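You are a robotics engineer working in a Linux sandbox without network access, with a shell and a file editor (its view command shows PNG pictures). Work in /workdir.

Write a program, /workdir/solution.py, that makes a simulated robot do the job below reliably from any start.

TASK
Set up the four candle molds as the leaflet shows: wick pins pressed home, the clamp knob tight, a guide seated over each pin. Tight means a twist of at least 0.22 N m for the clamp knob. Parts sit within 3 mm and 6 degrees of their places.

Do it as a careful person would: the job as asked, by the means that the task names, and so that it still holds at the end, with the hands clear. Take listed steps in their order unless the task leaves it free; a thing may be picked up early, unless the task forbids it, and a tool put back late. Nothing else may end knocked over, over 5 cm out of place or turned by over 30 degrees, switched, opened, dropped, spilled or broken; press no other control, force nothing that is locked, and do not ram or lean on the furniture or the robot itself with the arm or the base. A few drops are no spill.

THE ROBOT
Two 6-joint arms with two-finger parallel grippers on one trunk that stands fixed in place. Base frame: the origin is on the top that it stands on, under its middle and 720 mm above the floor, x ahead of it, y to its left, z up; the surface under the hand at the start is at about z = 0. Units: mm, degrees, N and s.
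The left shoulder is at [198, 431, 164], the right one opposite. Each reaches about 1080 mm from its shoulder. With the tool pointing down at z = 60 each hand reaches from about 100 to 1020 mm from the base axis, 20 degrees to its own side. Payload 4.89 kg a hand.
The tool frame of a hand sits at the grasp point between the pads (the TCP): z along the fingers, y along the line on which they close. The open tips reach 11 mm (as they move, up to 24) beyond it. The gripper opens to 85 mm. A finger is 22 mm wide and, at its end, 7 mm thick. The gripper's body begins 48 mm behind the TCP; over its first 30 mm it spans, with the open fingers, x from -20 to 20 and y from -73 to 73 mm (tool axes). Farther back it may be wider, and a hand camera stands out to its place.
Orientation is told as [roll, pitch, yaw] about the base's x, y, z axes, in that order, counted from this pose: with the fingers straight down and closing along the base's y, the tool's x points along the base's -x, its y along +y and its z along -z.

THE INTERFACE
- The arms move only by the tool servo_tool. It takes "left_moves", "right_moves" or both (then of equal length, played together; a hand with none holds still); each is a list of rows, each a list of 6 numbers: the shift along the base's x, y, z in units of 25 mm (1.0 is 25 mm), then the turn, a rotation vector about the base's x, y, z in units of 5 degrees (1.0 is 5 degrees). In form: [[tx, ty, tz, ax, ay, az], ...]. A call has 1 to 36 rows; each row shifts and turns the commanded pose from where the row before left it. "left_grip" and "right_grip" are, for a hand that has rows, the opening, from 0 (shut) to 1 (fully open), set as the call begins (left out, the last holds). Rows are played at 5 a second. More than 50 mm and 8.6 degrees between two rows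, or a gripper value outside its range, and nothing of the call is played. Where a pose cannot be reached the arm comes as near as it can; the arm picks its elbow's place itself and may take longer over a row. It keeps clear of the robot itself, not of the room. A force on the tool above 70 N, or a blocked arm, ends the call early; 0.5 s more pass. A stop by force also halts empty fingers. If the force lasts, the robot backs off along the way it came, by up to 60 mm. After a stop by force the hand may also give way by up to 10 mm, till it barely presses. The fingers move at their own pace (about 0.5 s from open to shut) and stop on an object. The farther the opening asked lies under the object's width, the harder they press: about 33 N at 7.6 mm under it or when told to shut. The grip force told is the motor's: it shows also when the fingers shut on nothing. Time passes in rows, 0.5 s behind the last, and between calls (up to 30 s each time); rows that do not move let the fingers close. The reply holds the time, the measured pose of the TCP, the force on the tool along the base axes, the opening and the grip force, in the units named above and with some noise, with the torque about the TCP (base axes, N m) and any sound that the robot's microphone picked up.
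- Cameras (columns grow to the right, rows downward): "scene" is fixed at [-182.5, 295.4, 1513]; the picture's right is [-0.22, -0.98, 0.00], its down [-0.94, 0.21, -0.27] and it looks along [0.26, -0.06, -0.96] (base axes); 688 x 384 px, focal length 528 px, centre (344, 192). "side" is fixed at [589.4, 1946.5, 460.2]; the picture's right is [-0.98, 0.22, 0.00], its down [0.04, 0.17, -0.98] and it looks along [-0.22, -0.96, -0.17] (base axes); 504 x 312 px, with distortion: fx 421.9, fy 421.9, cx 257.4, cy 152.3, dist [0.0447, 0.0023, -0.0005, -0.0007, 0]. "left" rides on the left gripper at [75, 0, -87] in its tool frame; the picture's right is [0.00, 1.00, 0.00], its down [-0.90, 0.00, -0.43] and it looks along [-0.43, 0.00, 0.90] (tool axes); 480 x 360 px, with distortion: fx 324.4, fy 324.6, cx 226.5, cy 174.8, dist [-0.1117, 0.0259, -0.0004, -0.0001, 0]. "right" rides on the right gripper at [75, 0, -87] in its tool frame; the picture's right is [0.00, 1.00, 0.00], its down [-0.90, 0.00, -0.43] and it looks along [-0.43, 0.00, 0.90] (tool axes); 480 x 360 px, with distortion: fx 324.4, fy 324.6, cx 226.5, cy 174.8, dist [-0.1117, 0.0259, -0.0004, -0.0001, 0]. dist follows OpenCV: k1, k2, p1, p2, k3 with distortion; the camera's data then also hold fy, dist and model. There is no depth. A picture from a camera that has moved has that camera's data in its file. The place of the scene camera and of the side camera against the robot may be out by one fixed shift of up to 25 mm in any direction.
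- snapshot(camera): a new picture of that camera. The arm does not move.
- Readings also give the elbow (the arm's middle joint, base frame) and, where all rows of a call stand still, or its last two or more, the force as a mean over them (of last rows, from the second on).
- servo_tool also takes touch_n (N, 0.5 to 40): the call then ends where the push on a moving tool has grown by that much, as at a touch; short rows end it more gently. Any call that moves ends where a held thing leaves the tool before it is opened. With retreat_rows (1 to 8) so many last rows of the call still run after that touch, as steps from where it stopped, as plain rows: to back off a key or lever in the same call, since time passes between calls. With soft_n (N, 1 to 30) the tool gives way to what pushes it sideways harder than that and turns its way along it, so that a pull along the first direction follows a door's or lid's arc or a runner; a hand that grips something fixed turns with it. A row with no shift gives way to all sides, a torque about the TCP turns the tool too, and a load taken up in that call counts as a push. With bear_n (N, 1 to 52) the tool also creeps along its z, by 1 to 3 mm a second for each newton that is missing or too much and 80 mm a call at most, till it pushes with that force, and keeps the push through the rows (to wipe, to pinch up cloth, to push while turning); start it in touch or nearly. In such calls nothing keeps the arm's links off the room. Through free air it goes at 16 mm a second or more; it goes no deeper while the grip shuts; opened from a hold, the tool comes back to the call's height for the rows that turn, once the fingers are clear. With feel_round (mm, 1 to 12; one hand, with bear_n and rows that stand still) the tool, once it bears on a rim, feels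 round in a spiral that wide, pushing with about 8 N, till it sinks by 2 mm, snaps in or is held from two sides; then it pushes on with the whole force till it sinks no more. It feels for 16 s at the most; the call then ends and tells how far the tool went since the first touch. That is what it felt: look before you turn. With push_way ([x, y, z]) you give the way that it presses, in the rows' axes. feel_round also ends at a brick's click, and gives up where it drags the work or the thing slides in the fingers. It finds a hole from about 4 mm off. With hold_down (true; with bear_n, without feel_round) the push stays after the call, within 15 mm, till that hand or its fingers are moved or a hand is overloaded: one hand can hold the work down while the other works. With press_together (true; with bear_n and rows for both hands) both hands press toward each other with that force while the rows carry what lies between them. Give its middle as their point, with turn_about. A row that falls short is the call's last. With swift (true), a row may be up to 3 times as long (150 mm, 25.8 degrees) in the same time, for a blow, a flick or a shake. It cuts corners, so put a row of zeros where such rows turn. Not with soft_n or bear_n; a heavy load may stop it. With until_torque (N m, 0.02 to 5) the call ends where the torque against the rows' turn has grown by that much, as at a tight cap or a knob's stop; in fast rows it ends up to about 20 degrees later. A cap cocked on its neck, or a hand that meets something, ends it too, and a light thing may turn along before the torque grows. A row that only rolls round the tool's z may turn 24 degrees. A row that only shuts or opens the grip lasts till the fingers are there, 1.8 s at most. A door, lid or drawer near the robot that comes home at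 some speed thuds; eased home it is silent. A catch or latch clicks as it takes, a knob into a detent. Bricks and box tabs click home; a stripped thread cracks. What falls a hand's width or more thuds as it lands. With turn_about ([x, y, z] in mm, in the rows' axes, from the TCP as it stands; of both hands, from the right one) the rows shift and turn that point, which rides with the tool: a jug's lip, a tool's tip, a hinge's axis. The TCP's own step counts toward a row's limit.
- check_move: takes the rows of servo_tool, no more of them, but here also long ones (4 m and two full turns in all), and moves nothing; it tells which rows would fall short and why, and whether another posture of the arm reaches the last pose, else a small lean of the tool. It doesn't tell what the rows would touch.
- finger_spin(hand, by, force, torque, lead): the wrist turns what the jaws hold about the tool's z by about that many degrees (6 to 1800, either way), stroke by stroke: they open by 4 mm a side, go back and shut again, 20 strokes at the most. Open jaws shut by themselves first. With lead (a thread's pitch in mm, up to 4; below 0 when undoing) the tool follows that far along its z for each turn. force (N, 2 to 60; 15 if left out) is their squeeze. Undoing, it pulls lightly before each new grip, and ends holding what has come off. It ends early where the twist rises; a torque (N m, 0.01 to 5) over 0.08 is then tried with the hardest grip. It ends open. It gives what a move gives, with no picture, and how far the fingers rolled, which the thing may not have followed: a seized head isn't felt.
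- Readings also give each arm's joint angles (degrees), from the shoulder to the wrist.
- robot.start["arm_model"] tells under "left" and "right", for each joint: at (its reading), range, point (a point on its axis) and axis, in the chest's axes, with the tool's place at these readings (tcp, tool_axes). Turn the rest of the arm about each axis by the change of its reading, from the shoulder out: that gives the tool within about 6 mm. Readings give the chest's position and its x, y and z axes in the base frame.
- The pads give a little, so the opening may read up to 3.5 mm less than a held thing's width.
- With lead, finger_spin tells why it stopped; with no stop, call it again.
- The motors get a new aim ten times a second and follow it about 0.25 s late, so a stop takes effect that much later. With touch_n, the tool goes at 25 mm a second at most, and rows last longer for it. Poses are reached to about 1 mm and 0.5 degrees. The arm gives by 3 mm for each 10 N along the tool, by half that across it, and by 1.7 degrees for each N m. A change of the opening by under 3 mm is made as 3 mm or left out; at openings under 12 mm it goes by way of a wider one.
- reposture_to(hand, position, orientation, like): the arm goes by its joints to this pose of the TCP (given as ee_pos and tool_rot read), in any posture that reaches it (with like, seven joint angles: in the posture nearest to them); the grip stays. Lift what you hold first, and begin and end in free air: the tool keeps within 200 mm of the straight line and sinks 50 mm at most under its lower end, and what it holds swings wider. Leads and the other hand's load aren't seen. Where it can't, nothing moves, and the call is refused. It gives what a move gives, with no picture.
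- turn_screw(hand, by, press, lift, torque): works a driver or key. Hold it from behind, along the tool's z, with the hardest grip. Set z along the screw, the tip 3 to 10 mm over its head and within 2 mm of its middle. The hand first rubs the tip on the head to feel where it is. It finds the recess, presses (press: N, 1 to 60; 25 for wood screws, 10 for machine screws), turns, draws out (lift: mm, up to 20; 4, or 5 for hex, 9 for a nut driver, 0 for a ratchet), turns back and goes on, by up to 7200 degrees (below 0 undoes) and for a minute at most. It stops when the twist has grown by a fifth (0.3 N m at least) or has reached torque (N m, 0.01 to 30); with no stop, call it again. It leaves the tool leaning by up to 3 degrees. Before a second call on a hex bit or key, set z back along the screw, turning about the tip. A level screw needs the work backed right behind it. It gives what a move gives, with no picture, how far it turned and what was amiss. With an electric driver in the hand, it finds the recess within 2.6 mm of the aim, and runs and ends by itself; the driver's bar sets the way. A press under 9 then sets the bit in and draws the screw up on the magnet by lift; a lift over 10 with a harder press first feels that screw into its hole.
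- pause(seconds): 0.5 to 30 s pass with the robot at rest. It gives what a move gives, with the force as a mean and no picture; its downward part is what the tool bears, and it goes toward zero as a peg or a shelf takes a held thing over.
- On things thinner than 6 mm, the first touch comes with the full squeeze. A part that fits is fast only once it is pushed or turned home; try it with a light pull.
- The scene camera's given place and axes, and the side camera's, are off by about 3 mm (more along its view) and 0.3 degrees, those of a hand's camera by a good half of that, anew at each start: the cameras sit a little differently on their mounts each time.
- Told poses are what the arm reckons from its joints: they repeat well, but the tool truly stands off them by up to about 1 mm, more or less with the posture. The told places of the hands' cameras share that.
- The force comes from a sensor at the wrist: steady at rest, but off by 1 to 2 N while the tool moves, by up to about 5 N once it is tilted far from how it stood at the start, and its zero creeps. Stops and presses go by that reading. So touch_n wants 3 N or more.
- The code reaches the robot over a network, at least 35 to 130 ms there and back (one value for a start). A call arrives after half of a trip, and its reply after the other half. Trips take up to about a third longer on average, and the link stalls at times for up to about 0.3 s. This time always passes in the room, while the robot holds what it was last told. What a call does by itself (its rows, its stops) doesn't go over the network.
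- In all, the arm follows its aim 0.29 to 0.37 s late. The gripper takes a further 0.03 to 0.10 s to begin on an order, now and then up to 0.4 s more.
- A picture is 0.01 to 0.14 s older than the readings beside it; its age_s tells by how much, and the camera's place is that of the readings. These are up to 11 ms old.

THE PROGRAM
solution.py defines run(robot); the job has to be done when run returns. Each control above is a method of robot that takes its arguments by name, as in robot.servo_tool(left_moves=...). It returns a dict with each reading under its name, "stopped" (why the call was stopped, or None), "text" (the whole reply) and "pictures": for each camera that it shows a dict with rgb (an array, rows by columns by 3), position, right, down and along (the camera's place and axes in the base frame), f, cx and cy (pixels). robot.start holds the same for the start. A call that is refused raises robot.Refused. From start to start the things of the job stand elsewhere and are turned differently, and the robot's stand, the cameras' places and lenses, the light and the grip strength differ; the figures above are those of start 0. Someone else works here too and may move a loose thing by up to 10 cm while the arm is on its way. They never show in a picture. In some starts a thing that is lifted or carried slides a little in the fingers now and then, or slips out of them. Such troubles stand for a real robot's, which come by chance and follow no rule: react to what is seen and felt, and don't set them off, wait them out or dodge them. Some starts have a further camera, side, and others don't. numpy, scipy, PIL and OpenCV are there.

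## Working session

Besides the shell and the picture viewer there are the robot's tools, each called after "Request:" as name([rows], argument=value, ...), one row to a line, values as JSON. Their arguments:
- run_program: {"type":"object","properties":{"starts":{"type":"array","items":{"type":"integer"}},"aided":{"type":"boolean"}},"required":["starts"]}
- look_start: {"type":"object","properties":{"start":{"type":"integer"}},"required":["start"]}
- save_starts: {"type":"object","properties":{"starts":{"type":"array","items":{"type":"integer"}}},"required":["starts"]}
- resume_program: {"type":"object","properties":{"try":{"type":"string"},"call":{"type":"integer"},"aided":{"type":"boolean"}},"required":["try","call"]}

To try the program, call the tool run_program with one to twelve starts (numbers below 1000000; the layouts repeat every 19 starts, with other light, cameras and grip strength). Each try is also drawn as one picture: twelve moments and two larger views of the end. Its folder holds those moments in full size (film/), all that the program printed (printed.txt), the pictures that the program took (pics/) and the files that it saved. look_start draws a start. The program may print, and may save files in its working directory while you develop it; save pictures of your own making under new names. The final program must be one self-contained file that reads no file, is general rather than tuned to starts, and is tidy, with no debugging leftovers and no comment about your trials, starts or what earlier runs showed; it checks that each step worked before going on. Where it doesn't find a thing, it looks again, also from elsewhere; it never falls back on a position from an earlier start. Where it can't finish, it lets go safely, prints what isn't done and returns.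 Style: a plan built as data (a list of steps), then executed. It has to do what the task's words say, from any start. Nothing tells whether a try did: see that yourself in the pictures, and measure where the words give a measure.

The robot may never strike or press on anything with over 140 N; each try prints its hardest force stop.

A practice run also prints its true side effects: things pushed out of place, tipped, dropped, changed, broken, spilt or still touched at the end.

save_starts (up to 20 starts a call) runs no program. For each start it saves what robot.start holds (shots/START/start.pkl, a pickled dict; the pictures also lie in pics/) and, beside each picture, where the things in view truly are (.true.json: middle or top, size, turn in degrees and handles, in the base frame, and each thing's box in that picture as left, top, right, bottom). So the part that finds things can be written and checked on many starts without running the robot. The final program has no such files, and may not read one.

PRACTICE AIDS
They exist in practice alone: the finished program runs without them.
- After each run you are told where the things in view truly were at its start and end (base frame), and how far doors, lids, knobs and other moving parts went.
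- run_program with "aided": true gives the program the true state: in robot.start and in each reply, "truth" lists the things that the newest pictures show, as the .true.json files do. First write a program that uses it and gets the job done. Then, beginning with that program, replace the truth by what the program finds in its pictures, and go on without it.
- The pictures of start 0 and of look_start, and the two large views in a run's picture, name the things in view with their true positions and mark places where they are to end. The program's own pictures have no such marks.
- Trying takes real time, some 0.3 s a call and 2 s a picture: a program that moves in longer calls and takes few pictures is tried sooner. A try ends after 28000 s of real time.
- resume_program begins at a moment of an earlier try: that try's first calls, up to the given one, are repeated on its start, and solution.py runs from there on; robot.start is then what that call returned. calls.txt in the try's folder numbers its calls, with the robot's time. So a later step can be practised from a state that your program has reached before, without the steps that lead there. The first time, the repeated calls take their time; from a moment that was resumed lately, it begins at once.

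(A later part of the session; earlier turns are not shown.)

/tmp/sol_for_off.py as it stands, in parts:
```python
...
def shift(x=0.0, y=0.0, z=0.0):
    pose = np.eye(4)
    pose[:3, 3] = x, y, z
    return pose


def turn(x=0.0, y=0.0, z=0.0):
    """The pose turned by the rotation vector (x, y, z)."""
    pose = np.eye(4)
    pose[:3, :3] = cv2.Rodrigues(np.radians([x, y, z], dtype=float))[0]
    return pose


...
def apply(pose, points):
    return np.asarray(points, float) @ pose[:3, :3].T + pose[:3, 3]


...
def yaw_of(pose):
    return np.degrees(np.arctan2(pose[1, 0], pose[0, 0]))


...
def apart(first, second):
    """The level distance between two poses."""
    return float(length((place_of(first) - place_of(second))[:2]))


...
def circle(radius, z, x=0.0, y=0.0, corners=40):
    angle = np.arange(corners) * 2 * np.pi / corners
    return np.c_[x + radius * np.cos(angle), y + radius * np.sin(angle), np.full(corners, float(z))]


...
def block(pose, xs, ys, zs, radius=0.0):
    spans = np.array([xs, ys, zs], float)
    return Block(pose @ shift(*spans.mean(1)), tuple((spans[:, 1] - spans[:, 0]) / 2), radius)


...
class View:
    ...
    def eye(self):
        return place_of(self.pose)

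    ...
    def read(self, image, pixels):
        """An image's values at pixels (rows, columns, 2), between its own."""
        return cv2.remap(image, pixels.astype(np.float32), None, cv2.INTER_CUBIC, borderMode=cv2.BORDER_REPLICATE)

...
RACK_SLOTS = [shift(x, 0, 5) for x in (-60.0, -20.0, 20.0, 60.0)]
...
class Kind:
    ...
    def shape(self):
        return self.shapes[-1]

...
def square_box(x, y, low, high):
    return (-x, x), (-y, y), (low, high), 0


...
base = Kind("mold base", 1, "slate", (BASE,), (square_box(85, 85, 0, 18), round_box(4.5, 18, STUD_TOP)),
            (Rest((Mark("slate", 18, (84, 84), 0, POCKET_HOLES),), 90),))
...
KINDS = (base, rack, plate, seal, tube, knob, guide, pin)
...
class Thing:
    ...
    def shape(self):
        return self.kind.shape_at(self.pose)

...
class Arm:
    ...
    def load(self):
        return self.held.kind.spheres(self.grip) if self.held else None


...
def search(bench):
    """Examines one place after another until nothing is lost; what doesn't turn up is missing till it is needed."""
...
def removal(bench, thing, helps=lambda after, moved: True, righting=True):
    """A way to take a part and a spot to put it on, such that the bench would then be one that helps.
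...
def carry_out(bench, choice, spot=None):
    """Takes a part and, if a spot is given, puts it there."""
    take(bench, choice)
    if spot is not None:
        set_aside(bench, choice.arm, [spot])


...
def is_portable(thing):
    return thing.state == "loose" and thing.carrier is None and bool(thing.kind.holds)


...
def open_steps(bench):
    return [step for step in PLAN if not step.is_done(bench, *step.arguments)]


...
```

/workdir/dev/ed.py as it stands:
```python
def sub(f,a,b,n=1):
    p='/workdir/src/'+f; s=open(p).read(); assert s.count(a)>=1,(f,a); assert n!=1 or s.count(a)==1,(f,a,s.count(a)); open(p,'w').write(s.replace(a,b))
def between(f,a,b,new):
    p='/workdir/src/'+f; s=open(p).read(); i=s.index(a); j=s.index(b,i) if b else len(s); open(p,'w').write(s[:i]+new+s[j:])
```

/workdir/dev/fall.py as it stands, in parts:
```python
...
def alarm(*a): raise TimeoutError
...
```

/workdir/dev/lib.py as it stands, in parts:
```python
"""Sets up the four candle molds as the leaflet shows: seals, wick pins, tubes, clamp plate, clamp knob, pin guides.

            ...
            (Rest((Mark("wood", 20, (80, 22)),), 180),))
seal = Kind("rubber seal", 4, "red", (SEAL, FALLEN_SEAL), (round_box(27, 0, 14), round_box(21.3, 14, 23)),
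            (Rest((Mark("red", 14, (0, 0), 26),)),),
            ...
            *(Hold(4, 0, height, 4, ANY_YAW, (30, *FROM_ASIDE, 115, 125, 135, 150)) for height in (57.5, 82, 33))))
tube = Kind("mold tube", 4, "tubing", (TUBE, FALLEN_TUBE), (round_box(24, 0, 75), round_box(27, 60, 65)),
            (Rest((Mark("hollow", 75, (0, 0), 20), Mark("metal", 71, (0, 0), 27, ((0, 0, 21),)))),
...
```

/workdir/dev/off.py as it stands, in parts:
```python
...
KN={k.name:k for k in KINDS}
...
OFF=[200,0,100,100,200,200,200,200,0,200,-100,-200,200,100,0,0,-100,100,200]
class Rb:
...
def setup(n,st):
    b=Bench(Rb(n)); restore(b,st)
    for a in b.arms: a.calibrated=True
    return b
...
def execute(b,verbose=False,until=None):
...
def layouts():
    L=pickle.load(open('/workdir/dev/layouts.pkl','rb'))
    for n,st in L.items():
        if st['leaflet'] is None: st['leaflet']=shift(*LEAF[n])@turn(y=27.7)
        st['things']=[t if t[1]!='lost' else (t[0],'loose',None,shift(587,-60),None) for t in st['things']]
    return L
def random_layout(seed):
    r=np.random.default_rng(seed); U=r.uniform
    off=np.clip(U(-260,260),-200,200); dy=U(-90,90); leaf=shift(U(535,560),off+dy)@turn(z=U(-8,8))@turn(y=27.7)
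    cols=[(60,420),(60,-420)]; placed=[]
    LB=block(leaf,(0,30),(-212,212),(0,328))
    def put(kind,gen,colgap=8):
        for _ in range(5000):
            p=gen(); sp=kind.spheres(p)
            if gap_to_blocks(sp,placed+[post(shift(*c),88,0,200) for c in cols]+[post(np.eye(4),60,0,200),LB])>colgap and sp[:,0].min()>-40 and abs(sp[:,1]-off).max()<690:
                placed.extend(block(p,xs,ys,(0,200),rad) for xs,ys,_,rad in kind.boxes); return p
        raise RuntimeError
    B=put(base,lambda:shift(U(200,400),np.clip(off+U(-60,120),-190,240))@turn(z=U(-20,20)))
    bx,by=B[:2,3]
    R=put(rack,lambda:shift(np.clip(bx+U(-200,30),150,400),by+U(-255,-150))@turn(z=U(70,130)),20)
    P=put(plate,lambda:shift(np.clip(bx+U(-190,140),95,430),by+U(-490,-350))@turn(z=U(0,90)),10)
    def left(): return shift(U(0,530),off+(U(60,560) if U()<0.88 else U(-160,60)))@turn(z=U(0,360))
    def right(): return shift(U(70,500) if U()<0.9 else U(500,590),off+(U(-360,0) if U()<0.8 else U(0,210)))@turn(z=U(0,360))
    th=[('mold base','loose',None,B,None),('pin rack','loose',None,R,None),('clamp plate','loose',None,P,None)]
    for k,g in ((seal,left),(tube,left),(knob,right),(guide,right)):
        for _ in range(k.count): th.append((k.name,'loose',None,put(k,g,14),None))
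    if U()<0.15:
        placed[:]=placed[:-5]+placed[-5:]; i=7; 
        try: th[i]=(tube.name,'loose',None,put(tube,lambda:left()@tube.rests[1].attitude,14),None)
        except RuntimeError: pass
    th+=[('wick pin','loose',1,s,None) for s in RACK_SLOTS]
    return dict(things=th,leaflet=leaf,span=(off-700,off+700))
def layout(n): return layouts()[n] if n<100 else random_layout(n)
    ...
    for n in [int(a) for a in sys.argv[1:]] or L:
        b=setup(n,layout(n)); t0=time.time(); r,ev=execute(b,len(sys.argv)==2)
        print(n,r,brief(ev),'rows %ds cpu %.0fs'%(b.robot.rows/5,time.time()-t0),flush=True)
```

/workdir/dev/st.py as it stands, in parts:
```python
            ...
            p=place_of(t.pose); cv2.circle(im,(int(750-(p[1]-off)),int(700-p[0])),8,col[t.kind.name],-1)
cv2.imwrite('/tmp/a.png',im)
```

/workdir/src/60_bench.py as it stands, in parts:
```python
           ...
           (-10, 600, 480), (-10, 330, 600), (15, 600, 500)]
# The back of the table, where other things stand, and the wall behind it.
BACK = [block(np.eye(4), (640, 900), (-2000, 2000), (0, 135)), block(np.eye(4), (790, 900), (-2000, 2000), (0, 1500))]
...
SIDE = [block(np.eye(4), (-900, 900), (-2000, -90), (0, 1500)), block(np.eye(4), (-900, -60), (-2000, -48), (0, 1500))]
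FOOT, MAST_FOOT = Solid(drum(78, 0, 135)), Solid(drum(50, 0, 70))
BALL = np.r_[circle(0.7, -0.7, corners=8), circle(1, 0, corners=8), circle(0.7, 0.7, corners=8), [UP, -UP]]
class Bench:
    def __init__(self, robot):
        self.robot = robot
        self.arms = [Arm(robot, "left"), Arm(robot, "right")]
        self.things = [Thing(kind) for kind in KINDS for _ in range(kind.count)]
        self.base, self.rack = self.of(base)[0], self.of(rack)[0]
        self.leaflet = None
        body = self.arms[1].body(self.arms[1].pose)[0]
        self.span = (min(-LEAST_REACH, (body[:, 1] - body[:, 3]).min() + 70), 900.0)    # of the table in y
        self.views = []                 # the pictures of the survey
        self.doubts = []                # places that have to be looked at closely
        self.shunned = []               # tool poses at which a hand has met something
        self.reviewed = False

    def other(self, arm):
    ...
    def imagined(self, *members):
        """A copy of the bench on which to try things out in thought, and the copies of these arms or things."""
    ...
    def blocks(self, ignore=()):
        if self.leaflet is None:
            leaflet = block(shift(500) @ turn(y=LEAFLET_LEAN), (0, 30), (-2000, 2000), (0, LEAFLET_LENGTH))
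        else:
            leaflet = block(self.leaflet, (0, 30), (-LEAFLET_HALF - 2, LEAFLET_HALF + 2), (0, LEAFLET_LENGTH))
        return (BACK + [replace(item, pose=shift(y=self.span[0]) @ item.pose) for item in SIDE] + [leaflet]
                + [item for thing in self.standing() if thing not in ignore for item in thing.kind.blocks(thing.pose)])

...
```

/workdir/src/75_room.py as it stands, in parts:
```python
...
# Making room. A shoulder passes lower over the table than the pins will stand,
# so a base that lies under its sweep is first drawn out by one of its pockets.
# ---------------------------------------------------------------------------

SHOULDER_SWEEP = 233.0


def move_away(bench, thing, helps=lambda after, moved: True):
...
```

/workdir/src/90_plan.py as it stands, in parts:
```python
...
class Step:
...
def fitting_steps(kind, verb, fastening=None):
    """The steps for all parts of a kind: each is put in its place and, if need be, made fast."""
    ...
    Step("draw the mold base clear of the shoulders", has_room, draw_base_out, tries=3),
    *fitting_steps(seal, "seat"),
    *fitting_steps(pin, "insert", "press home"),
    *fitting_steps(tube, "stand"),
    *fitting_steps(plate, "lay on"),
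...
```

```bash
cd /workdir/dev; ./r <<'E'
from off import *
import cv2
def draw(st,n):
    im=np.full((900,1500,3),235,np.uint8)
    def P(p): return (int(750-p[1]),int(800-p[0]))
    for name,state,c,rel,site in st['things']:
        if c is not None: continue
        k=KN[name]; pts=apply(rel,k.shape.corners); h=cv2.convexHull(np.array([P(p) for p in pts],np.int32))
        cv2.fillConvexPoly(im,h,dict(zip([k.name for k in KINDS],[(120,100,80),(80,140,190),(20,20,20),(40,40,220),(160,160,160),(40,160,40),(0,200,230),(0,0,0)]))[name])
    for c,r in (((60,420),78),((60,-420),78),((0,0),48)): cv2.circle(im,P(c),r,(0,0,0),2)
    cv2.line(im,P(apply(st['leaflet'],(0,-210,0))),P(apply(st['leaflet'],(0,210,0))),(200,0,0),3)
    cv2.putText(im,str(n),(20,60),0,2,(0,0,0),3)
    return cv2.resize(im,None,fx=.5,fy=.5,interpolation=cv2.INTER_AREA)
L=layouts()
ims=[draw(layout(n),n) for n in (112,127,135)]
# all real layouts overlaid, relative
im=np.full((900,1500,3),235,np.uint8)
for n,st in L.items():
    for name,state,c,rel,site in st['things']:
        if c is None and name in('pin guide','rubber seal','clamp knob','mold tube'):
            cv2.circle(im,(int(750-rel[1,3]),int(800-rel[0,3])),8,{'pin guide':(0,200,230),'rubber seal':(40,40,220),'clamp knob':(40,160,40),'mold tube':(120,120,120)}[name],-1)
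for c,r in (((60,420),78),((60,-420),78),((0,0),48)): cv2.circle(im,(750-c[1],800-c[0]),r,(0,0,0),2)
ims.append(cv2.resize(im,None,fx=.5,fy=.5,interpolation=cv2.INTER_AREA))
cv2.imwrite('/tmp/a.png',np.vstack([np.hstack(ims[:2]),np.hstack(ims[2:])]))
E
```

```text
(no output)
```

View /tmp/a.png

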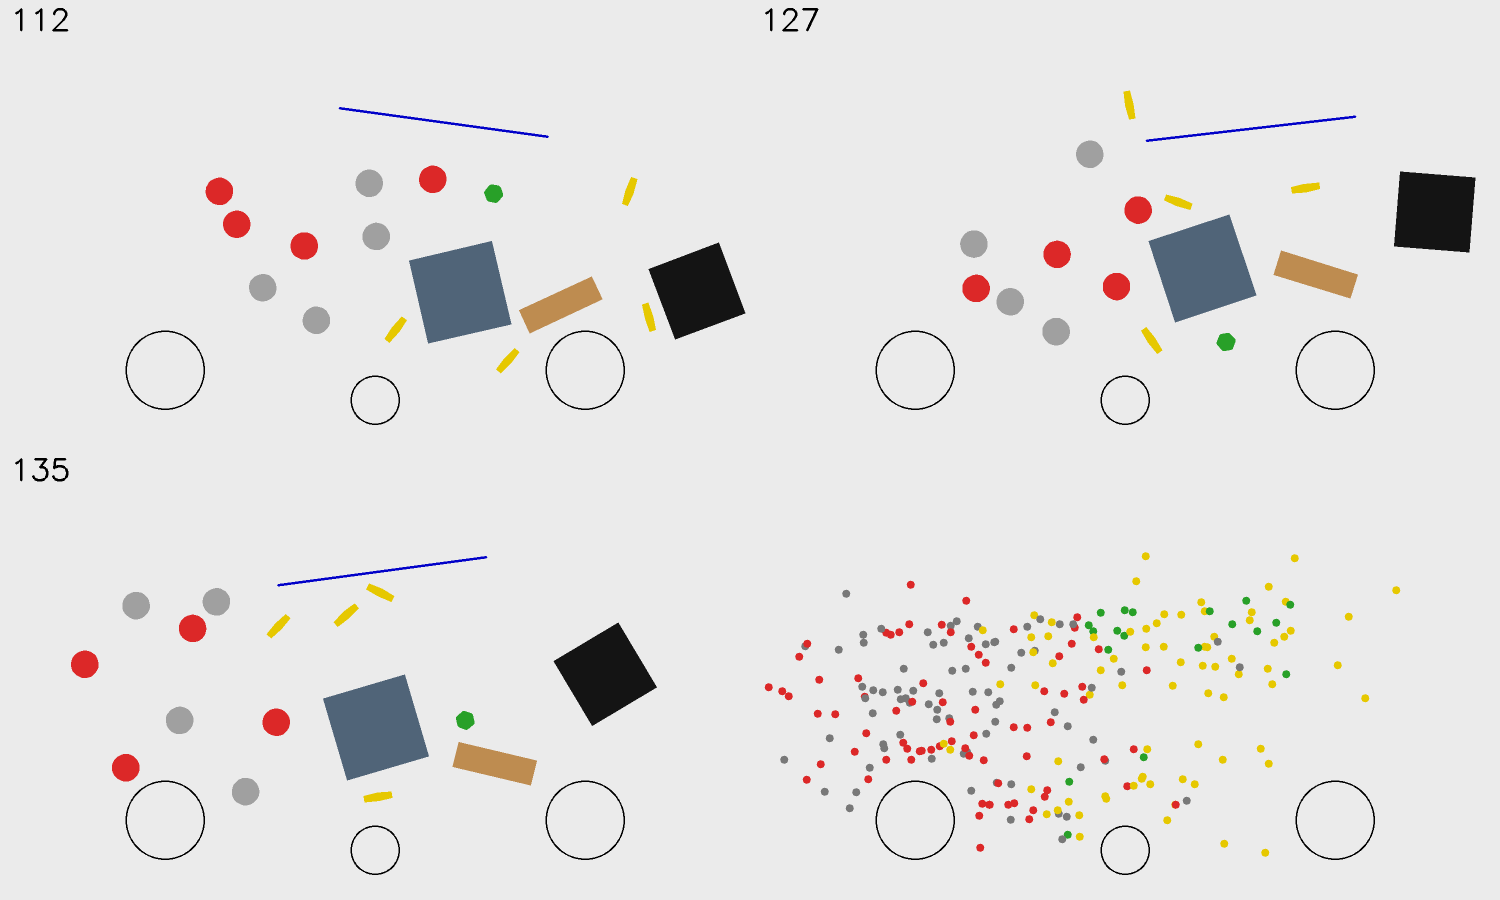

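```bash
cd /workdir/dev; ./r <<'E'
from off import *
import cv2
L=layouts()
for n,st in L.items():
    T={}
    for name,state,c,rel,site in st['things']:
        if c is None: T.setdefault(name,[]).append(rel)
    R=T['pin rack'][0]; B=T['mold base'][0]
    pins=[R@s for s in RACK_SLOTS]
    d=min(apart(p,shift(60,s)) for p in pins for s in(420,-420))
    far=max((p for k in('pin guide','clamp knob','rubber seal','mold tube') for p in T[k]),key=lambda p:p[0,3])
    mid=min((p for k in('pin guide','clamp knob','rubber seal','mold tube') for p in T[k]),key=lambda p:apart(p,np.eye(4)))
    print(n,'off',OFF[n],'base',B[:2,3].round(),'rack',R[:2,3].round(),round(yaw_of(R)),'pin-axis',round(d),'far',far[:2,3].round(),'mast',mid[:2,3].round(),'leaf',st['leaflet'][:2,3].round())
ims=[cv2.imread(f'/workdir/shots/{n}/pics/000_scene.png') for n in (1,8,10,11)]
ims=[cv2.resize(i,(688,384)) for i in ims]
cv2.imwrite('/tmp/a.png',np.vstack([np.hstack(ims[:2]),np.hstack(ims[2:])]))
E
cat /tmp/rand_a.txt | tail -12 | cut -c1-100
```

```text
0 off 200 base [285. 202.] rack [284. -50.] 90 pin-axis 382 far [ 478. -160.] mast [131. -50.] leaf [533. 251.]
1 off 0 base [393. -41.] rack [ 218. -190.] 95 pin-axis 236 far [498. 317.] mast [  90. -101.] leaf [564.  -1.]
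2 off 100 base [308. 125.] rack [ 281. -123.] 110 pin-axis 341 far [450.  72.] mast [143. -34.] leaf [547. 196.]
3 off 100 base [274. 107.] rack [ 297. -132.] 81 pin-axis 323 far [531. 429.] mast [147. -36.] leaf [524.  45.]
4 off 200 base [275. 200.] rack [218.   4.] 81 pin-axis 394 far [538. -23.] mast [ 80. 135.] leaf [516. 296.]
5 off 200 base [274. 201.] rack [278.   2.] 113 pin-axis 412 far [ 470. -112.] mast [27. 91.] leaf [531. 197.]
6 off 200 base [270. 192.] rack [221. -27.] 126 pin-axis 396 far [446. 195.] mast [69. 91.] leaf [552. 154.]
7 off 200 base [235. 190.] rack [210.  -2.] 90 pin-axis 388 far [452. 432.] mast [102.  37.] leaf [545. 126.]
8 off 0 base [363.   1.] rack [ 160. -183.] 107 pin-axis 215 far [ 451. -214.] mast [181.  41.] leaf [528. 108.]
9 off 200 base [275. 201.] rack [267.  -5.] 101 pin-axis 415 far [588. -41.] mast [ 72. 156.] leaf [552. 251.]
14 off 0 base [275.  -0.] rack [ 225. -204.] 87 pin-axis 225 far [ 584. -339.] mast [127.  -4.] leaf [537. -77.]
16 off -100 base [217. -89.] rack [ 282. -299.] 90 pin-axis 230 far [ 454. -303.] mast [ 66. 117.] leaf [529. -41.]
15 off 0 base [271. -11.] rack [ 133. -141.] 92 pin-axis 231 far [ 498. -243.] mast [ 94. 222.] leaf [568. -35.]
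13 off 100 base [195. 123.] rack [233. -66.] 106 pin-axis 352 far [470. 181.] mast [ 90. 272.] leaf [557. 131.]
12 off 200 base [274. 225.] rack [196.  18.] 89 pin-axis 368 far [513. 557.] mast [129. -17.] leaf [546. 113.]
10 off -100 base [ 277. -113.] rack [ 291. -320.] 101 pin-axis 245 far [ 491. -330.] mast [  90. -101.] leaf [559.  -7.]
11 off -200 base [ 289. -182.] rack [ 286. -457.] 85 pin-axis 228 far [ 520. -542.] mast [ 22. 125.] leaf [ 560. -216.]
18 off 200 base [299. 201.] rack [255.  -4.] 66 pin-axis 399 far [452. 131.] mast [ 59. -84.] leaf [544. 276.]
17 off 100 base [395. 134.] rack [231. -36.] 93 pin-axis 368 far [ 478. -169.] mast [108.  40.] leaf [559. -11.]
100 ok seL seR seL1 > seL seL1 > seL piL piL piR piR tuL tuL tuL tuL plR knL guL guL guR guR2 > guR 
102 ok seR seL seL1 > seL seL1 > seL piR piR piR piR tuL tuL tuL tuR plR knR guR guR guR guL rows 76
104 ok DRAW20 seR seL1 > seR seL seL piL piL piL piL tuL tuR2 > tuL tuL1 > tuL tuL1 > tuL plR1 > plR
106 ok seL seL1 > seL seL1 > seL seL1 > seL piL piL piL piL tuL tuL tuL tuL1 > tuL plL knL guL guL g
108 ok seL seL seL seL piR piR piR piR tuL tuL tuL tuL plR1 > plR knL guL guL guR2 > guR guR1 > guR 
110 ok DRAW36 seL seL > seR seL seL piL piL piR piR tuL tuL tuL tuL plL knL guL guR guR2n > guL guR2
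112 FAIL seat rubber seal 3: no rubber seal can be brought to its place seR seL rows 67s cpu 482s
114 ok seR seL1 > seL seL1 > seL seL1 > seL piR piR piR piR tuL tuR tuL tuL2 > tuL plR knL guL guR g
116 ok seL seL seL seL piL piR piL piR1 tuL tuL tuL tuL plR1 > plL knR guR guR guR guR1 > guL rows 8
118 ok seL seL seL1 > seL seL1 > seL piR piR piR piR tuR tuL tuL tuL1 > tuL plR1 > plR knL guL guL g
120 ok seL seR seL seL piL piL piL piL tuL tuL tuL tuL plR1 > plR knL guRn guRn guL guR rows 766s cp
122 ok seL seL seL seL1 > seL piL piL piL piR tuL tuL1 > tuL tuL1 > tuL tuL4n > tuL2 > tuL plR1 > pl
```

View /tmp/a.png

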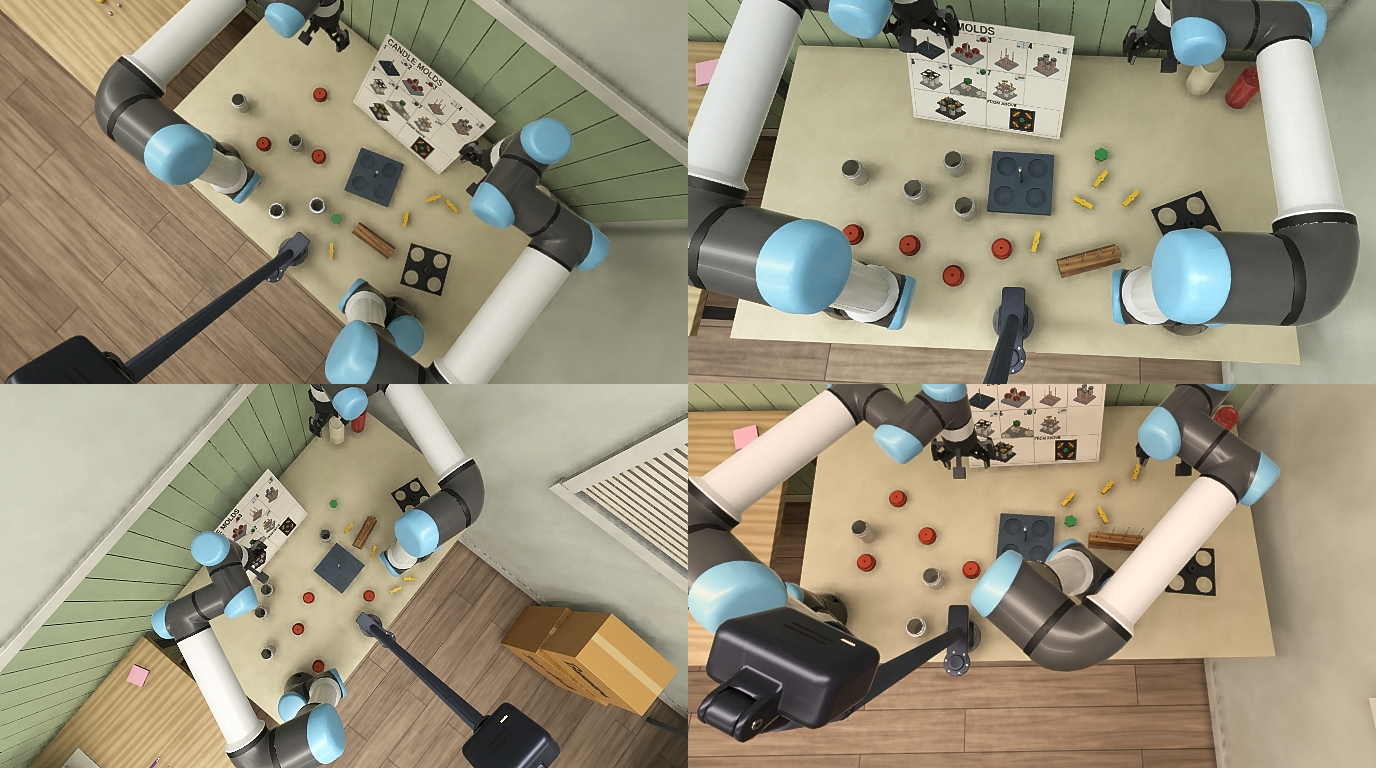

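```bash
cd /workdir/dev; ./r <<'E'
import json,glob,collections
OFF=[200,0,100,100,200,200,200,200,0,200,-100,-200,200,100,0,0,-100,100,200]
known={'mold base','rubber seal','mold tube','pin guide','clamp plate','wick pin','clamp knob','pin rack','leaflet'}
S=collections.defaultdict(set)
for d in glob.glob('/workdir/shots/*'):
    n=int(d.split('/')[-1])
    for f in glob.glob(d+'/pics/*.true.json'):
        J=json.load(open(f)); J=J if isinstance(J,list) else J.get('things',J)
        for t in J:
            if t['name'] not in known:
                p=t.get('middle') or t.get('top'); S[t['name']].add((round(p[0]),round(p[1]-OFF[n%19]),round(p[2]),tuple(round(x) for x in t.get('size',()))))
for k,v in S.items(): print(k,len(v),sorted(v)[:4],sorted(v)[-2:])
E
grep -n "TABLE_BACK\|TABLE_FRONT\|LEAST_REACH" ../src/*.py | cut -c1-190; grep -v " ok " /tmp/rand_[ab].txt | cut -c1-150; grep -c " ok " /tmp/rand_[ab].txt
```

```text
../src/50_finding.py:6:TABLE_FRONT, TABLE_BACK, TABLE_HALF = -60.0, 630.0, 700.0   # the part of the table that is searched
../src/50_finding.py:7:LEAST_REACH = 500.0                                         # to either side, the table reaches at least so far
../src/50_finding.py:119:    return [y + 6 * np.sign(y) for y in ys[2:-2][steps > np.maximum(25, seen.sum(0) / 2)] if abs(y) > LEAST_REACH - 30]
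../src/60_bench.py:24:        self.span = (min(-LEAST_REACH, (body[:, 1] - body[:, 3]).min() + 70), 900.0)    # of the table in y
../src/60_bench.py:83:        return (TABLE_FRONT < x) & (x < TABLE_BACK) & (self.span[0] < y) & (y < self.span[1])
../src/65_search.py:77:        poses = [pose for pose in sightings(kind, views, ((TABLE_FRONT - 30, TABLE_BACK), bench.span))
/tmp/rand_a.txt:112 FAIL seat rubber seal 3: no rubber seal can be brought to its place seR seL rows 67s cpu 482s
/tmp/rand_b.txt:127 FAIL seat pin guide 4: no pin guide can be brought to its place seR seL seL seR piR piR piL piR1 tuL tuL tuL tuL plR knL guR guR g
/tmp/rand_b.txt:135 FAIL seat pin guide 4: no pin guide can be brought to its place seL seL seL seL1 > seL piR piR piR1 piR1 tuR tuR tuL tuL plR knR g
/tmp/rand_a.txt:12
/tmp/rand_b.txt:18Traceback (most recent call last):
  File "/workdir/dev/_t5709.py", line 11, in <module>
    p=t.get('middle') or t.get('top'); S[t['name']].add((round(p[0]),round(p[1]-OFF[n%19]),round(p[2]),tuple(round(x) for x in t.get('size',()))))
                                                               ~^^^
TypeError: 'NoneType' object is not subscriptable
```

```bash
cd /workdir/dev; ./r <<'E'
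import json,glob,collections
S=collections.Counter(); ex={}
for f in glob.glob('/workdir/shots/*/pics/*.true.json'):
    J=json.load(open(f)); J=J if isinstance(J,list) else J.get('things',J)
    for t in J: S[t['name']]+=1; ex[t['name']]=t
print(S)
for k in ex:
    if k not in {'mold base','rubber seal','mold tube','pin guide','clamp plate','wick pin','clamp knob','pin rack'}: print(str(ex[k])[:300])
E
cat ../src/50_finding.py; cat ../src/55_locating.py; pgrep -fa off.py | cut -c1-30; tail -1 /tmp/rand_a.txt | cut -c1-50
```

```text
Counter({'mold tube': 304, 'pin guide': 304, 'rubber seal': 300, 'wick pin': 120, 'mold base': 76, 'clamp plate': 76, 'clamp knob': 24, 'pillar candle': 4, 'leaflet': 4})
{'name': 'pillar candle', 'centre': [690.0, -300.0, 60.0], 'size': [68.0, 68.0, 119.0], 'yaw': -90.0, 'tilt': 0, 'foot_top_z': [0.0, 119.0]}
{'name': 'leaflet', 'centre': [654.0, -2.0, 133.0], 'size': [420.0, 193.0, 265.0], 'yaw': -90.0, 'tilt': 0, 'foot_top_z': [0.0, 265.0], 'box': [-35, 93, 155, 360]}
# ---------------------------------------------------------------------------
# Finding parts: the pictures are laid flat on the table and searched for each
# part's marks; where these show, the part's shape is fitted.
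# ---------------------------------------------------------------------------

TABLE_FRONT, TABLE_BACK, TABLE_HALF = -60.0, 630.0, 700.0   # the part of the table that is searched
LEAST_REACH = 500.0                                         # to either side, the table reaches at least so far
PITCH = 2.5
LEAFLET_HALF, LEAFLET_LENGTH, LEAFLET_LEAN = 210.0, 303.0, 27.7
LEAFLET = Shape([Solid(brick((0, 1), (-LEAFLET_HALF, LEAFLET_HALF), (0, LEAFLET_LENGTH)), "paper")])


def evidence(views, material, points):
    """From 1 where the points show the material to -1 where they show another; 0 where they are hidden."""
    total, weights = np.zeros((2, *points.shape[:2]), np.float32)
    for view in views:
        steepness = np.maximum(view.eye[2] - points[..., 2], 0) / length(points - view.eye)
        weight = view.sees(points) * (steepness ** 10 + 0.002)
        total += weight * (2 * view.read(view.material(material), view.pixels(points)).clip(0, 1) - 1)
        weights += weight
    return total / (weights + 1e-6)


def plane(pose, xs, ys):
    """A grid of points in a pose's own x and y."""
    return apply(pose, np.stack(np.meshgrid(xs, ys, [0.0], indexing="ij"), -1)[:, :, 0])


def marked_places(rest, views, region, level):
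    """The places (score, pose) in a region at which the marks show, the plainest first."""
    xs, ys = (np.arange(low, high, PITCH) for low, high in region)
    maps = [evidence(views, mark.material, plane(shift(z=level + mark.height), xs, ys)) for mark in rest.marks]
    size = max(length(np.array(mark.half)) + mark.radius for mark in rest.marks)
    span = np.arange(-int(size / PITCH) - 4, int(size / PITCH) + 5) * PITCH
    yaws = np.arange(0, rest.period or 1, min(15, 400 / size))
    scores = np.zeros((len(yaws), len(xs), len(ys)), np.float32)
    for score, yaw in zip(scores, yaws):
        for mark, shown in zip(rest.marks, maps):
            inside, band = mark.zones(plane(turn(z=-yaw), span, span)[..., :2])
            for layer, kernel in ((shown, inside / inside.sum()), (np.maximum(shown, 0), band / -band.sum())):
                score += cv2.filter2D(layer, -1, kernel, borderType=cv2.BORDER_CONSTANT) / len(maps)
    best, places = scores.max(0), []
    while best.max() >= 0.22 and len(places) < 25:
        i, j = np.unravel_index(best.argmax(), best.shape)
        place = shift(xs[i], ys[j], level) @ turn(z=yaws[scores[:, i, j].argmax()])
        if level or evidence(views, "table", circle(size + 12, 0, xs[i], ys[j])[None]).clip(0, 1).mean() > 0.25:
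            places.append((float(best[i, j]), place))
        best[np.hypot(*np.meshgrid(xs - xs[i], ys - ys[j], indexing="ij")) < max(25, 0.9 * size)] = -1
    return places


def share_in_view(shape, pose, view):
    return view.sees(apply(pose, shape.corners)).mean()


def refit(kind, shape, pose, views, slack, turns=(0,)):
    """Fits a part's level place, and its turn about the vertical, to the picture that shows it best."""
    views = sorted(views, key=lambda view: -share_in_view(shape, pose, view) ** 4 / length(view.eye - place_of(pose)))
    pivot = shift(*kind.middle(pose))
    slacks = (slack, slack, 0, 0, 0, slack if kind.period or 3 < tilt_of(pose) < 177 else 0)
    fits = []
    for view in views[:3]:
        reach = max(3.0, slack * view.focal[0] / length(view.eye - place_of(pose)))
        fits += [fit_shape(shape, pivot @ turn(z=yaw) @ inverse(pivot) @ pose, [view], slacks,
                           (reach, max(3.0, reach / 2), 3, 2, 2), pivot) for yaw in turns]
        if any(fit.merit > 0.7 for fit in fits):
            break
    return max(fits, key=lambda fit: fit.merit)


def sightings(kind, views, region, level=0.0):
    """The poses at which parts of a kind rest in a region, the surest first."""
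    found = []
    for rest in kind.rests:
        for score, place in marked_places(rest, views, region, level) if rest.marks else ():
            pose = place @ rest.attitude
            fit = refit(kind, kind.shape_at(pose), pose, views, 5.0, (0, *rest.lookalikes))
            log("   sighting", kind.name, kind.rests.index(rest), round(score, 2), desc(place), round(fit.match, 2), round(fit.seen, 2), level=2)  #dev
            if fit.merit > 0.45 and score + fit.merit > 1.05:
                found.append((score + fit.merit, fit.pose))
    poses = []
    for _, pose in sorted(found, key=lambda entry: -entry[0]):
        if all(length(kind.middle(pose) - kind.middle(other)) > 30 for other in poses):
            poses.append(pose)
    return poses


def leaflet_pose(views):
    """Where the leaflet's lower edge stands, facing the robot at the back of the table; None if it isn't seen.

    Also how many of that edge's ends the pictures show.
    """
    xs, ys = np.arange(400.0, 740.0, 4.0), np.arange(-700.0, 700.0, 4.0)
    paper, best, pose = evidence(views, "paper", plane(shift(z=3), xs, ys)), 0.45, None
    for yaw in range(-20, 21, 2):
        x, y, _ = np.moveaxis(plane(turn(z=-yaw), np.arange(-112, 113, 4), np.arange(-240, 241, 4)), 2, 0)
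        sheet = (abs(x - 10) < 10) & (abs(y) < LEAFLET_HALF)
        around = (abs(x) < 20) & (abs(y) < LEAFLET_HALF + 24) & ~sheet
        scores = sum(cv2.filter2D(layer, -1, kernel, borderType=cv2.BORDER_CONSTANT)
                     for layer, kernel in ((paper, sheet / sheet.sum()), (paper.clip(0, 1), around / -around.sum())))
        if scores.max() > best:
            i, j = np.unravel_index(scores.argmax(), scores.shape)
            best, pose = scores.max(), shift(xs[i], ys[j]) @ turn(z=yaw) @ turn(y=LEAFLET_LEAN)
    if pose is None:
        return None, 0
    fit = fit_shape(LEAFLET, pose, views, (5, 10, 0, 0, 0, 2), (10, 6, 3, 3))
    corners = apply(fit.pose, brick((0,), (-LEAFLET_HALF, LEAFLET_HALF), (10,)))
    log("   leaflet", desc(pose), desc(fit.pose), round(best, 2), round(fit.match, 2))  #dev
    return fit.pose, np.count_nonzero(sum(view.sees(corners, 10) for view in views))


def table_ends(view):
    """The y at which a picture shows long steps in brightness to either side, as the table's ends make them."""
    ys = np.arange(-950.0, 951.0, 3.0)
    points = plane(np.eye(4), np.arange(100.0, 620.0, 8.0), ys)
    light, seen = np.log(view.read(view.channel("light"), view.pixels(points)).clip(0.02)), view.sees(points)
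    seen = seen[:, 4:] & seen[:, :-4]
    steps = (seen & (abs(light[:, 4:] - light[:, :-4]) > 0.28)).sum(0)
    return [y + 6 * np.sign(y) for y in ys[2:-2][steps > np.maximum(25, seen.sum(0) / 2)] if abs(y) > LEAST_REACH - 30]
# ---------------------------------------------------------------------------
# Locating a part that may lie in any way, from pictures taken all round it.
# ---------------------------------------------------------------------------

def strays(view, kind, plain):
    """From 1 where a picture shows the kind's material before a plain ground to -1 where it shows another.

    In front of anything else that is known, the material proves nothing.
    """
    shown = 2 * view.material(kind.material) - 1
    return np.where(plain, shown, np.minimum(shown, 0)) * (view.blind == 0)


def stray_places(view, image, kind):
    """Where the patches of an image of strays lie that are large enough for the kind."""
    count, labels, boxes, _ = cv2.connectedComponentsWithStats((image > 0).astype(np.uint8))
    size = np.ptp(kind.shape.corners, axis=0).max()
    for label in range(1, count):
        if boxes[label, 4] >= 25:
            place = np.median(view.surface[labels == label], 0)
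            if length(boxes[label, 2:4]) * length(place - view.eye) / view.focal[0] > 0.35 * size:
                yield place


def backing(views, images, points):
    """How well the pictures agree that these points belong to a stray part, from -1 to 1."""
    return np.mean([np.prod(view.sample(image, points), 0) for view, image in zip(views, images)], 0)


def filling(shape, count, random):
    """Points spread through a shape, most of them near its skin."""
    volumes = np.array([ConvexHull(solid.corners).volume for solid in shape.solids])
    points = []
    for index in random.choice(len(volumes), 2 * count, p=volumes / volumes.sum()):
        first, second = random.choice(shape.solids[index].corners, 2, replace=False)
        points.append(first + random.uniform(0.05, 0.95) * (second - first))
    bores = [rim for rim in shape.rims if rim.other_end is not None]
    return np.array([point for point in points
                     if all(length((point - rim.centre)[:2]) > rim.radius for rim in bores)][:count])


def backed_poses(kind, views, images, place, most=14):
    """Different poses near a place in which a part would fill what the images show, the likeliest first."""
    random, span = np.random.default_rng(0), np.arange(-140.0, 141.0, 3.5)
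    xs, ys, zs = np.meshgrid(span + place[0], span + place[1], np.arange(2.0, 140.0, 3.5))
    grid = np.stack([xs, ys, zs], -1).reshape(-1, 3)
    scores = backing(views, images, grid)
    if scores.max() < 0.3:
        return []
    points = PIN_AXIS if kind is pin else filling(kind.shape, 60, random)
    seeds, points = grid[scores > 0.6 * scores.max()], points - kind.shape.middle
    middles, others = seeds[random.integers(len(seeds), size=(2, 1200))]
    axes = others - middles + random.normal(0, 0.5, middles.shape)
    turns = Rotation.from_euler("ZYZ", np.c_[np.arctan2(axes[:, 1], axes[:, 0]), np.arccos(axes[:, 2] / length(axes)),
                                             random.uniform(0, 2 * np.pi, len(axes))]).as_matrix()
    scores = np.full(len(middles), -np.inf)
    for scale in (0.0, *np.geomspace(7.0, 0.7, 24)):
        moved = middles + random.normal(0, scale / 2, middles.shape)
        turned = Rotation.from_rotvec(random.normal(0, scale / length(points).max(), middles.shape)).as_matrix() @ turns
        spread = points @ turned.swapaxes(1, 2) + moved[:, None]
        trial = np.where(spread[..., 2] < 0, -1.0, backing(views, images, spread)).mean(1)
        better = trial > scores
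        middles[better], turns[better], scores[better] = moved[better], turned[better], trial[better]
        best = np.argsort(-scores)[:max(250, int(0.85 * len(scores)))]
        middles, turns, scores = middles[best], turns[best], scores[best]
    poses = np.tile(np.eye(4), (len(scores), 1, 1))
    poses[:, :3, :3], poses[:, :3, 3] = turns, middles - turns @ kind.shape.middle
    log("   backed", kind.name, len(seeds), scores[:3].round(2), level=2)  #dev
    different = []
    for pose in poses[scores > max(0.15, scores[0] - 0.35)]:
        if len(different) < most and all((misfit(pose, other, kind.period) > (8, 8, 18, 18)).any()
                                         for other in different):
            different.append(pose)
    return different


def fit_freely(kind, pose, views):
    """Fits a part's whole pose; for a round part, the turn about its axis stays."""
    for slack, reaches in ((6, (10, 6, 4)), (2, (3, 2, 2))):
        freedom = slack * np.array([1, 1, 1, 2, 2, 2 * (kind.period > 0)])
        fit = fit_shape(kind.shape, pose, views, freedom, reaches, pose @ shift(*kind.shape.middle))
        pose = fit.pose
    return fit


def pin_fit(fit, views, images):
    """A pin's fit slid to where its ends show, which edges hardly tell; None unless it clearly lies on a pin."""
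    poses = [fit.pose @ shift(z=z) for z in range(-36, 37, 2)]
    scores = backing(views, images, np.array([apply(pose, PIN_AXIS) for pose in poses])).mean(1)
    return replace(fit, pose=poses[scores.argmax()]) if fit.match > 0.65 and scores.max() > 0.12 else None


def is_known(kind, pose, others):
    return any(other.kind is kind and length(other.middle - kind.middle(pose)) < 12 for other in others)


def is_borne(kind, pose, others):
    """Whether a part can lie so among these things: on something, and not sunk into it."""
    points = apply(pose, filling(kind.shape, 200, np.random.default_rng(0)))
    gap = gap_to_blocks(np.c_[points, np.zeros(len(points))],
                        [item for other in others for item in other.kind.blocks(other.pose)])
    lowest = apply(pose, kind.shape.corners)[:, 2].min()
    return lowest > -4 and gap > -12 and (lowest < 4 or gap < 7)


def settled(kind, pose):
    """A fitted pose made exact where the part lies on the table; a round part gets its y level."""
    if kind is pin and apply(pose, PIN_AXIS)[:, 2].max() < 5:
        pose = shift(*pose[:2, 3], 2) @ turn(z=np.degrees(np.arctan2(pose[1, 2], pose[0, 2]))) @ turn(y=90)
    if not kind.period and 2.5 < tilt_of(pose) < 177.5:
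        pose = pose @ turn(z=np.degrees(np.arctan2(pose[2, 1], pose[2, 0])))
    for level in (np.eye(4), kind.resting(-UP)):
        level = shift(*pose[:2, 3] - level[:2, 3]) @ level
        if (misfit(pose, level, 0) < (1, 3, 3.5, 1)).all():
            return aligned(level, pose, 0)
    lowest = apply(pose, kind.shape.corners)[:, 2].min()
    return shift(z=-min(lowest, 0.0)) @ pose
124 ok seL seL seL1 > seL seL1 > seL piL piL piL p
```

```bash
cd /workdir; rm -rf src_ctx12; cp -r src src_ctx12; cd dev; tail -2 /tmp/rand_a.txt | cut -c1-150; pkill -f off.py; ./r <<'E'
from ed import *
between('60_bench.py','# The back of the table, where','FOOT, MAST_FOOT','''BACK_WALL = block(np.eye(4), (790, 900), (-2000, 2000), (0, 1500))
# Measured from the table's right end: the wall beyond it, the window in that, and the corner where candles stand.
SIDE = [block(np.eye(4), (-900, 900), (-2000, -90), (0, 1500)), block(np.eye(4), (-900, -60), (-2000, -48), (0, 1500)),
        block(np.eye(4), (640, 900), (-2000, 320), (0, 135))]
''')
sub('60_bench.py','''(BACK + [replace(item, pose=shift(y=self.span[0]) @ item.pose) for item in SIDE] + [leaflet]''','''([BACK_WALL, leaflet] + [replace(item, pose=shift(y=self.span[0]) @ item.pose) for item in SIDE]''')
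sub('60_bench.py','''        self.reviewed = False
''','''        self.freed = False              # whether the parts that the molds would hem in have been moved
        self.reviewed = False
''')
sub('75_room.py','''# so a base that lies under its sweep is first drawn out by one of its pockets.
''','''# so a base that lies under its sweep is first drawn out by one of its pockets.
# Parts that the molds would hem in are moved while a hand can still get at them.
''')
sub('75_room.py','''SHOULDER_SWEEP = 233.0
''','''SHOULDER_SWEEP = 233.0
MOLDS = replace(base, name="finished molds", boxes=(square_box(76, 76, 0, 112), square_box(46, 46, 112, 140)))
''')
open('/workdir/src/75_room.py','a').write('''

def is_hemmed_in(bench, thing):
    """Whether no hand could take a part once the molds stand, even with the other parts gone."""
    later, part = bench.imagined(thing)
    later.things = [other for other in later.things if other is part or not is_portable(other)]
    later.things.append(Thing(MOLDS, "loose", later.base, np.eye(4)))
    return removal(later, part) is None


def are_parts_free(bench):
    return bench.freed


def free_parts(bench):
    for thing in bench.things:
        if is_portable(thing) and apart(thing.pose, bench.base.pose) < 260 and is_hemmed_in(bench, thing):
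            if move := removal(bench, thing, lambda after, moved: not is_hemmed_in(after, moved)):
                carry_out(bench, *move)
                search(bench)
    bench.freed = True
''')
sub('90_plan.py','''    *fitting_steps(seal, "seat"),
''','''    *fitting_steps(seal, "seat"),
    Step("move the parts that the molds would hem in", are_parts_free, free_parts),
''')
E
./build.sh; grep -n "BACK\b" ../src/*.py | cut -c1-120;  (OMP_NUM_THREADS=1 timeout 500 python3 off.py 127 135 5 7 > /tmp/o1.txt 2>&1 &  OMP_NUM_THREADS=1 timeout 500 python3 off.py 0 1 2 3 4 6 8 9 > /tmp/o2.txt 2>&1; wait); cat /tmp/o1.txt /tmp/o2.txt | cut -c1-250
```

```text
122 ok seL seL seL seL1 > seL piL piL piL piR tuL tuL1 > tuL tuL1 > tuL tuL4n > tuL2 > tuL plR1 > plR knL guR guL guR guR2 > guR rows 863s cpu 29s
124 ok seL seL seL1 > seL seL1 > seL piL piL piL piR tuL tuL tuL tuR2 > tuL plR knR guR guR guR guL1 > guL rows 818s cpu 22s
../src/50_finding.py:6:TABLE_FRONT, TABLE_BACK, TABLE_HALF = -60.0, 630.0, 700.0   # the part of the table that is searc
../src/60_bench.py:84:        return (TABLE_FRONT < x) & (x < TABLE_BACK) & (self.span[0] < y) & (y < self.span[1])
../src/65_search.py:77:        poses = [pose for pose in sightings(kind, views, ((TABLE_FRONT - 30, TABLE_BACK), bench.s
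127 ok seR seL seL seR piR piR piL piR1 tuL tuL tuL tuL plR knL guR guR guR guR1 > guL rows 834s cpu 23s
135 ok seL seL seL seL1 > seL guR1 > piR piR piR1 piR1 tuR tuR tuL tuL plR knR guL guL guR guL rows 760s cpu 26s
5 ok seL seL seL1 > seL tuL > seL1 > seL guL2 > piL piL piR piR tuL tuL tuL tuL1 > tuL plR1 > plR knL guL guL guR guL2 > guL rows 881s cpu 55s
7 ok guL2 > DRAW10 seL seR seL seL1 > seL piL piL piR piR tuL tuL tuL tuL1 > tuL plR1 > plR knL guL guL guR guL2 > guR rows 879s cpu 41s
0 ok seR seL seL1 > seL seL1 > seL piL piR piR piR tuL tuL tuL tuL1 > tuL plR1 > plR knL guR guL guR guR rows 825s cpu 28s
1 ok seL seL seR seL1 > seL piR piR piR piR tuL tuL tuL tuL plR1 > plR knR guR guR guR guR rows 747s cpu 25s
2 ok seL seR seL seL1 > seL piR piR piR piR tuL tuR tuL tuL1 > tuL plR knL guL guRn guR guR2 > guR rows 806s cpu 25s
3 ok seR seL seL seL1 > seL piR piR piR piR tuL tuL tuL tuL plL knR guL guR guR guR rows 752s cpu 43s
4 ok seR seL seL seL1 > seL piL piL piR piR tuL tuR tuL tuL plR1 > plR knL guL guL guR guR rows 740s cpu 25s
6 ok seR seR seL seL1 > seL piL piR piR piR tuL tuL tuL tuL1 > tuL plR knL guL guL guR guL1 > guL rows 777s cpu 27s
8 ok seL seL seR seL1 > seL piR piR piR piR tuL tuL tuL tuL plR1 > plR knR guR guR guR guR rows 711s cpu 23s
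9 ok seL seL seL seR1 > seL piL piL piR piR tuL tuR tuL tuL1 > tuL plR1 > plR knL guL guL guL guR rows 796s cpu 27s
```

```bash
cd /workdir/dev; python3 - <<'E'
s=open('off.py').read()
s=s.replace("""    R=put(rack,lambda:shift(np.clip(bx+U(-200,30),150,400),by+U(-255,-150))@turn(z=U(70,130)),20)
""","""    def rk():
        for _ in range(3000):
            p=shift(np.clip(bx+U(-200,60),130,400),by+U(-280,-130))@turn(z=U(65,130))
            if min(apart(p@s,shift(*c)) for s in RACK_SLOTS for c in cols)>205: return p
        return shift(330,by-240)@turn(z=90)
    R=put(rack,rk,20)
""")
s=s.replace("""        b=setup(n,layout(n)); t0=time.time(); r,ev=execute(b,len(sys.argv)==2)
""","""        import signal
        def late(*a): raise KeyboardInterrupt
        signal.signal(signal.SIGALRM,late); signal.alarm(240)
        try: b=setup(n,layout(n)); t0=time.time(); r,ev=execute(b,len(sys.argv)==2)
        except KeyboardInterrupt: r,ev='TIMEOUT '+open_steps(b)[2].title+'|'+[s for s in open_steps(b) if s.action not in (survey,calibrate)][0].title,[]
        except RuntimeError: print(n,'nolayout'); continue
        signal.alarm(0)
""")
open('off.py','w').write(s)
E
(OMP_NUM_THREADS=1 nohup python3 off.py 10 11 12 13 14 $(seq 200 2 279) > /tmp/rand_a.txt 2>&1 &); (OMP_NUM_THREADS=1 nohup python3 off.py 15 16 17 18 $(seq 201 2 279) > /tmp/rand_b.txt 2>&1 &) ; sleep 575; grep -c " ok " /tmp/rand_[ab].txt; grep -v " ok " /tmp/rand_[ab].txt | cut -c1-200
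```

```text
/tmp/rand_a.txt:15
/tmp/rand_b.txt:16
```

```bash
sleep 578; grep -c " ok " /tmp/rand_[ab].txt; grep -v " ok " /tmp/rand_[ab].txt | cut -c1-200
```

```text
/tmp/rand_a.txt:25
/tmp/rand_b.txt:32
/tmp/rand_a.txt:220 FAIL seat rubber seal 2: no rubber seal can be brought to its place DRAW26 seL rows 60s cpu 186s
/tmp/rand_a.txt:232 FAIL seat pin guide 4: no pin guide can be brought to its place seL seR seL seL piR piR piR piR tuR tuL tuL tuL plL knR1 > knR guL guR guR rows 709s cpu 33s
```

```bash
for i in $(seq 57); do pgrep -f off.py >/dev/null || break; sleep 10; done; grep -c " ok " /tmp/rand_[ab].txt; grep -v " ok " /tmp/rand_[ab].txt | cut -c1-200
```

```text
/tmp/rand_a.txt:41
/tmp/rand_b.txt:44
/tmp/rand_a.txt:220 FAIL seat rubber seal 2: no rubber seal can be brought to its place DRAW26 seL rows 60s cpu 186s
/tmp/rand_a.txt:232 FAIL seat pin guide 4: no pin guide can be brought to its place seL seR seL seL piR piR piR piR tuR tuL tuL tuL plL knR1 > knR guL guR guR rows 709s cpu 33s
/tmp/rand_a.txt:244 TIMEOUT seat rubber seal 4|seat rubber seal 3  rows 75s cpu 240s
```

```bash
cd /workdir/dev; pgrep -fa off.py | cut -c1-20; grep -c " ok " /tmp/rand_[ab].txt; grep -v " ok " /tmp/rand_[ab].txt | cut -c1-160; cat > drawl.py <<'E'
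from off import *
import cv2
def draw(st,n):
    im=np.full((900,1500,3),235,np.uint8)
    def P(p): return (int(750-p[1]),int(800-p[0]))
    for name,state,c,rel,site in st['things']:
        if c is not None: continue
        k=KN[name]; pts=apply(rel,k.shape.corners); h=cv2.convexHull(np.array([P(p) for p in pts],np.int32))
        cv2.fillConvexPoly(im,h,dict(zip([k.name for k in KINDS],[(120,100,80),(80,140,190),(20,20,20),(40,40,220),(160,160,160),(40,160,40),(0,200,230),(0,0,0)]))[name])
    for c,r in (((60,420),78),((60,-420),78),((0,0),48)): cv2.circle(im,P(c),r,(0,0,0),2)
    cv2.line(im,P(apply(st['leaflet'],(0,-210,0))),P(apply(st['leaflet'],(0,210,0))),(200,0,0),3)
    cv2.putText(im,str(n),(20,60),0,2,(0,0,0),3)
    return cv2.resize(im,None,fx=.5,fy=.5,interpolation=cv2.INTER_AREA)
ims=[draw(layout(int(n)),n) for n in sys.argv[1:]]
if len(ims)%2: ims.append(ims[0]*0)
cv2.imwrite('/tmp/a.png',np.vstack([np.hstack(ims[i:i+2]) for i in range(0,len(ims),2)]))
E
OMP_NUM_THREADS=1 python3 drawl.py 220 232 244; OMP_NUM_THREADS=1 timeout 100 python3 why.py 232 | cut -c1-500
```

```text
/tmp/rand_a.txt:42
/tmp/rand_b.txt:44
/tmp/rand_a.txt:220 FAIL seat rubber seal 2: no rubber seal can be brought to its place DRAW26 seL rows 60s cpu 186s
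/tmp/rand_a.txt:232 FAIL seat pin guide 4: no pin guide can be brought to its place seL seR seL seL piR piR piR piR tuR tuL tuL tuL plL knR1 > knR guL guR guR r
/tmp/rand_a.txt:244 TIMEOUT seat rubber seal 4|seat rubber seal 3  rows 75s cpu 240s
FAIL seat pin guide 4: no pin guide can be brought to its place
pin guide (144.4 -299.4 0.0 | 0.0 0.0 -51.1) near [('pin rack', array([ 169., -171.]))] leaflet (548.8 71.6 0.0 | 0.0 27.7 -3.7)
  left {'other': 15, 'noway': 1, 'hand': 4, 'mast+other': 5, 'mast': 2, 'joints': 10, 'hand+mast': 2, 'hand+limbs': 1, 'hand+limbs+mast': 2, 'table+mast+other': 1, 'table+hand+limbs': 1, 'table+hand+limbs+mast': 2}
  right {'joints': 20, 'axis': 10, 'hand+self': 3, 'hand': 6, 'self+fore': 1, 'self': 1, 'hand+mast': 1, 'table+hand': 2, 'table+self': 1, 'table+hand+mast': 1}
```

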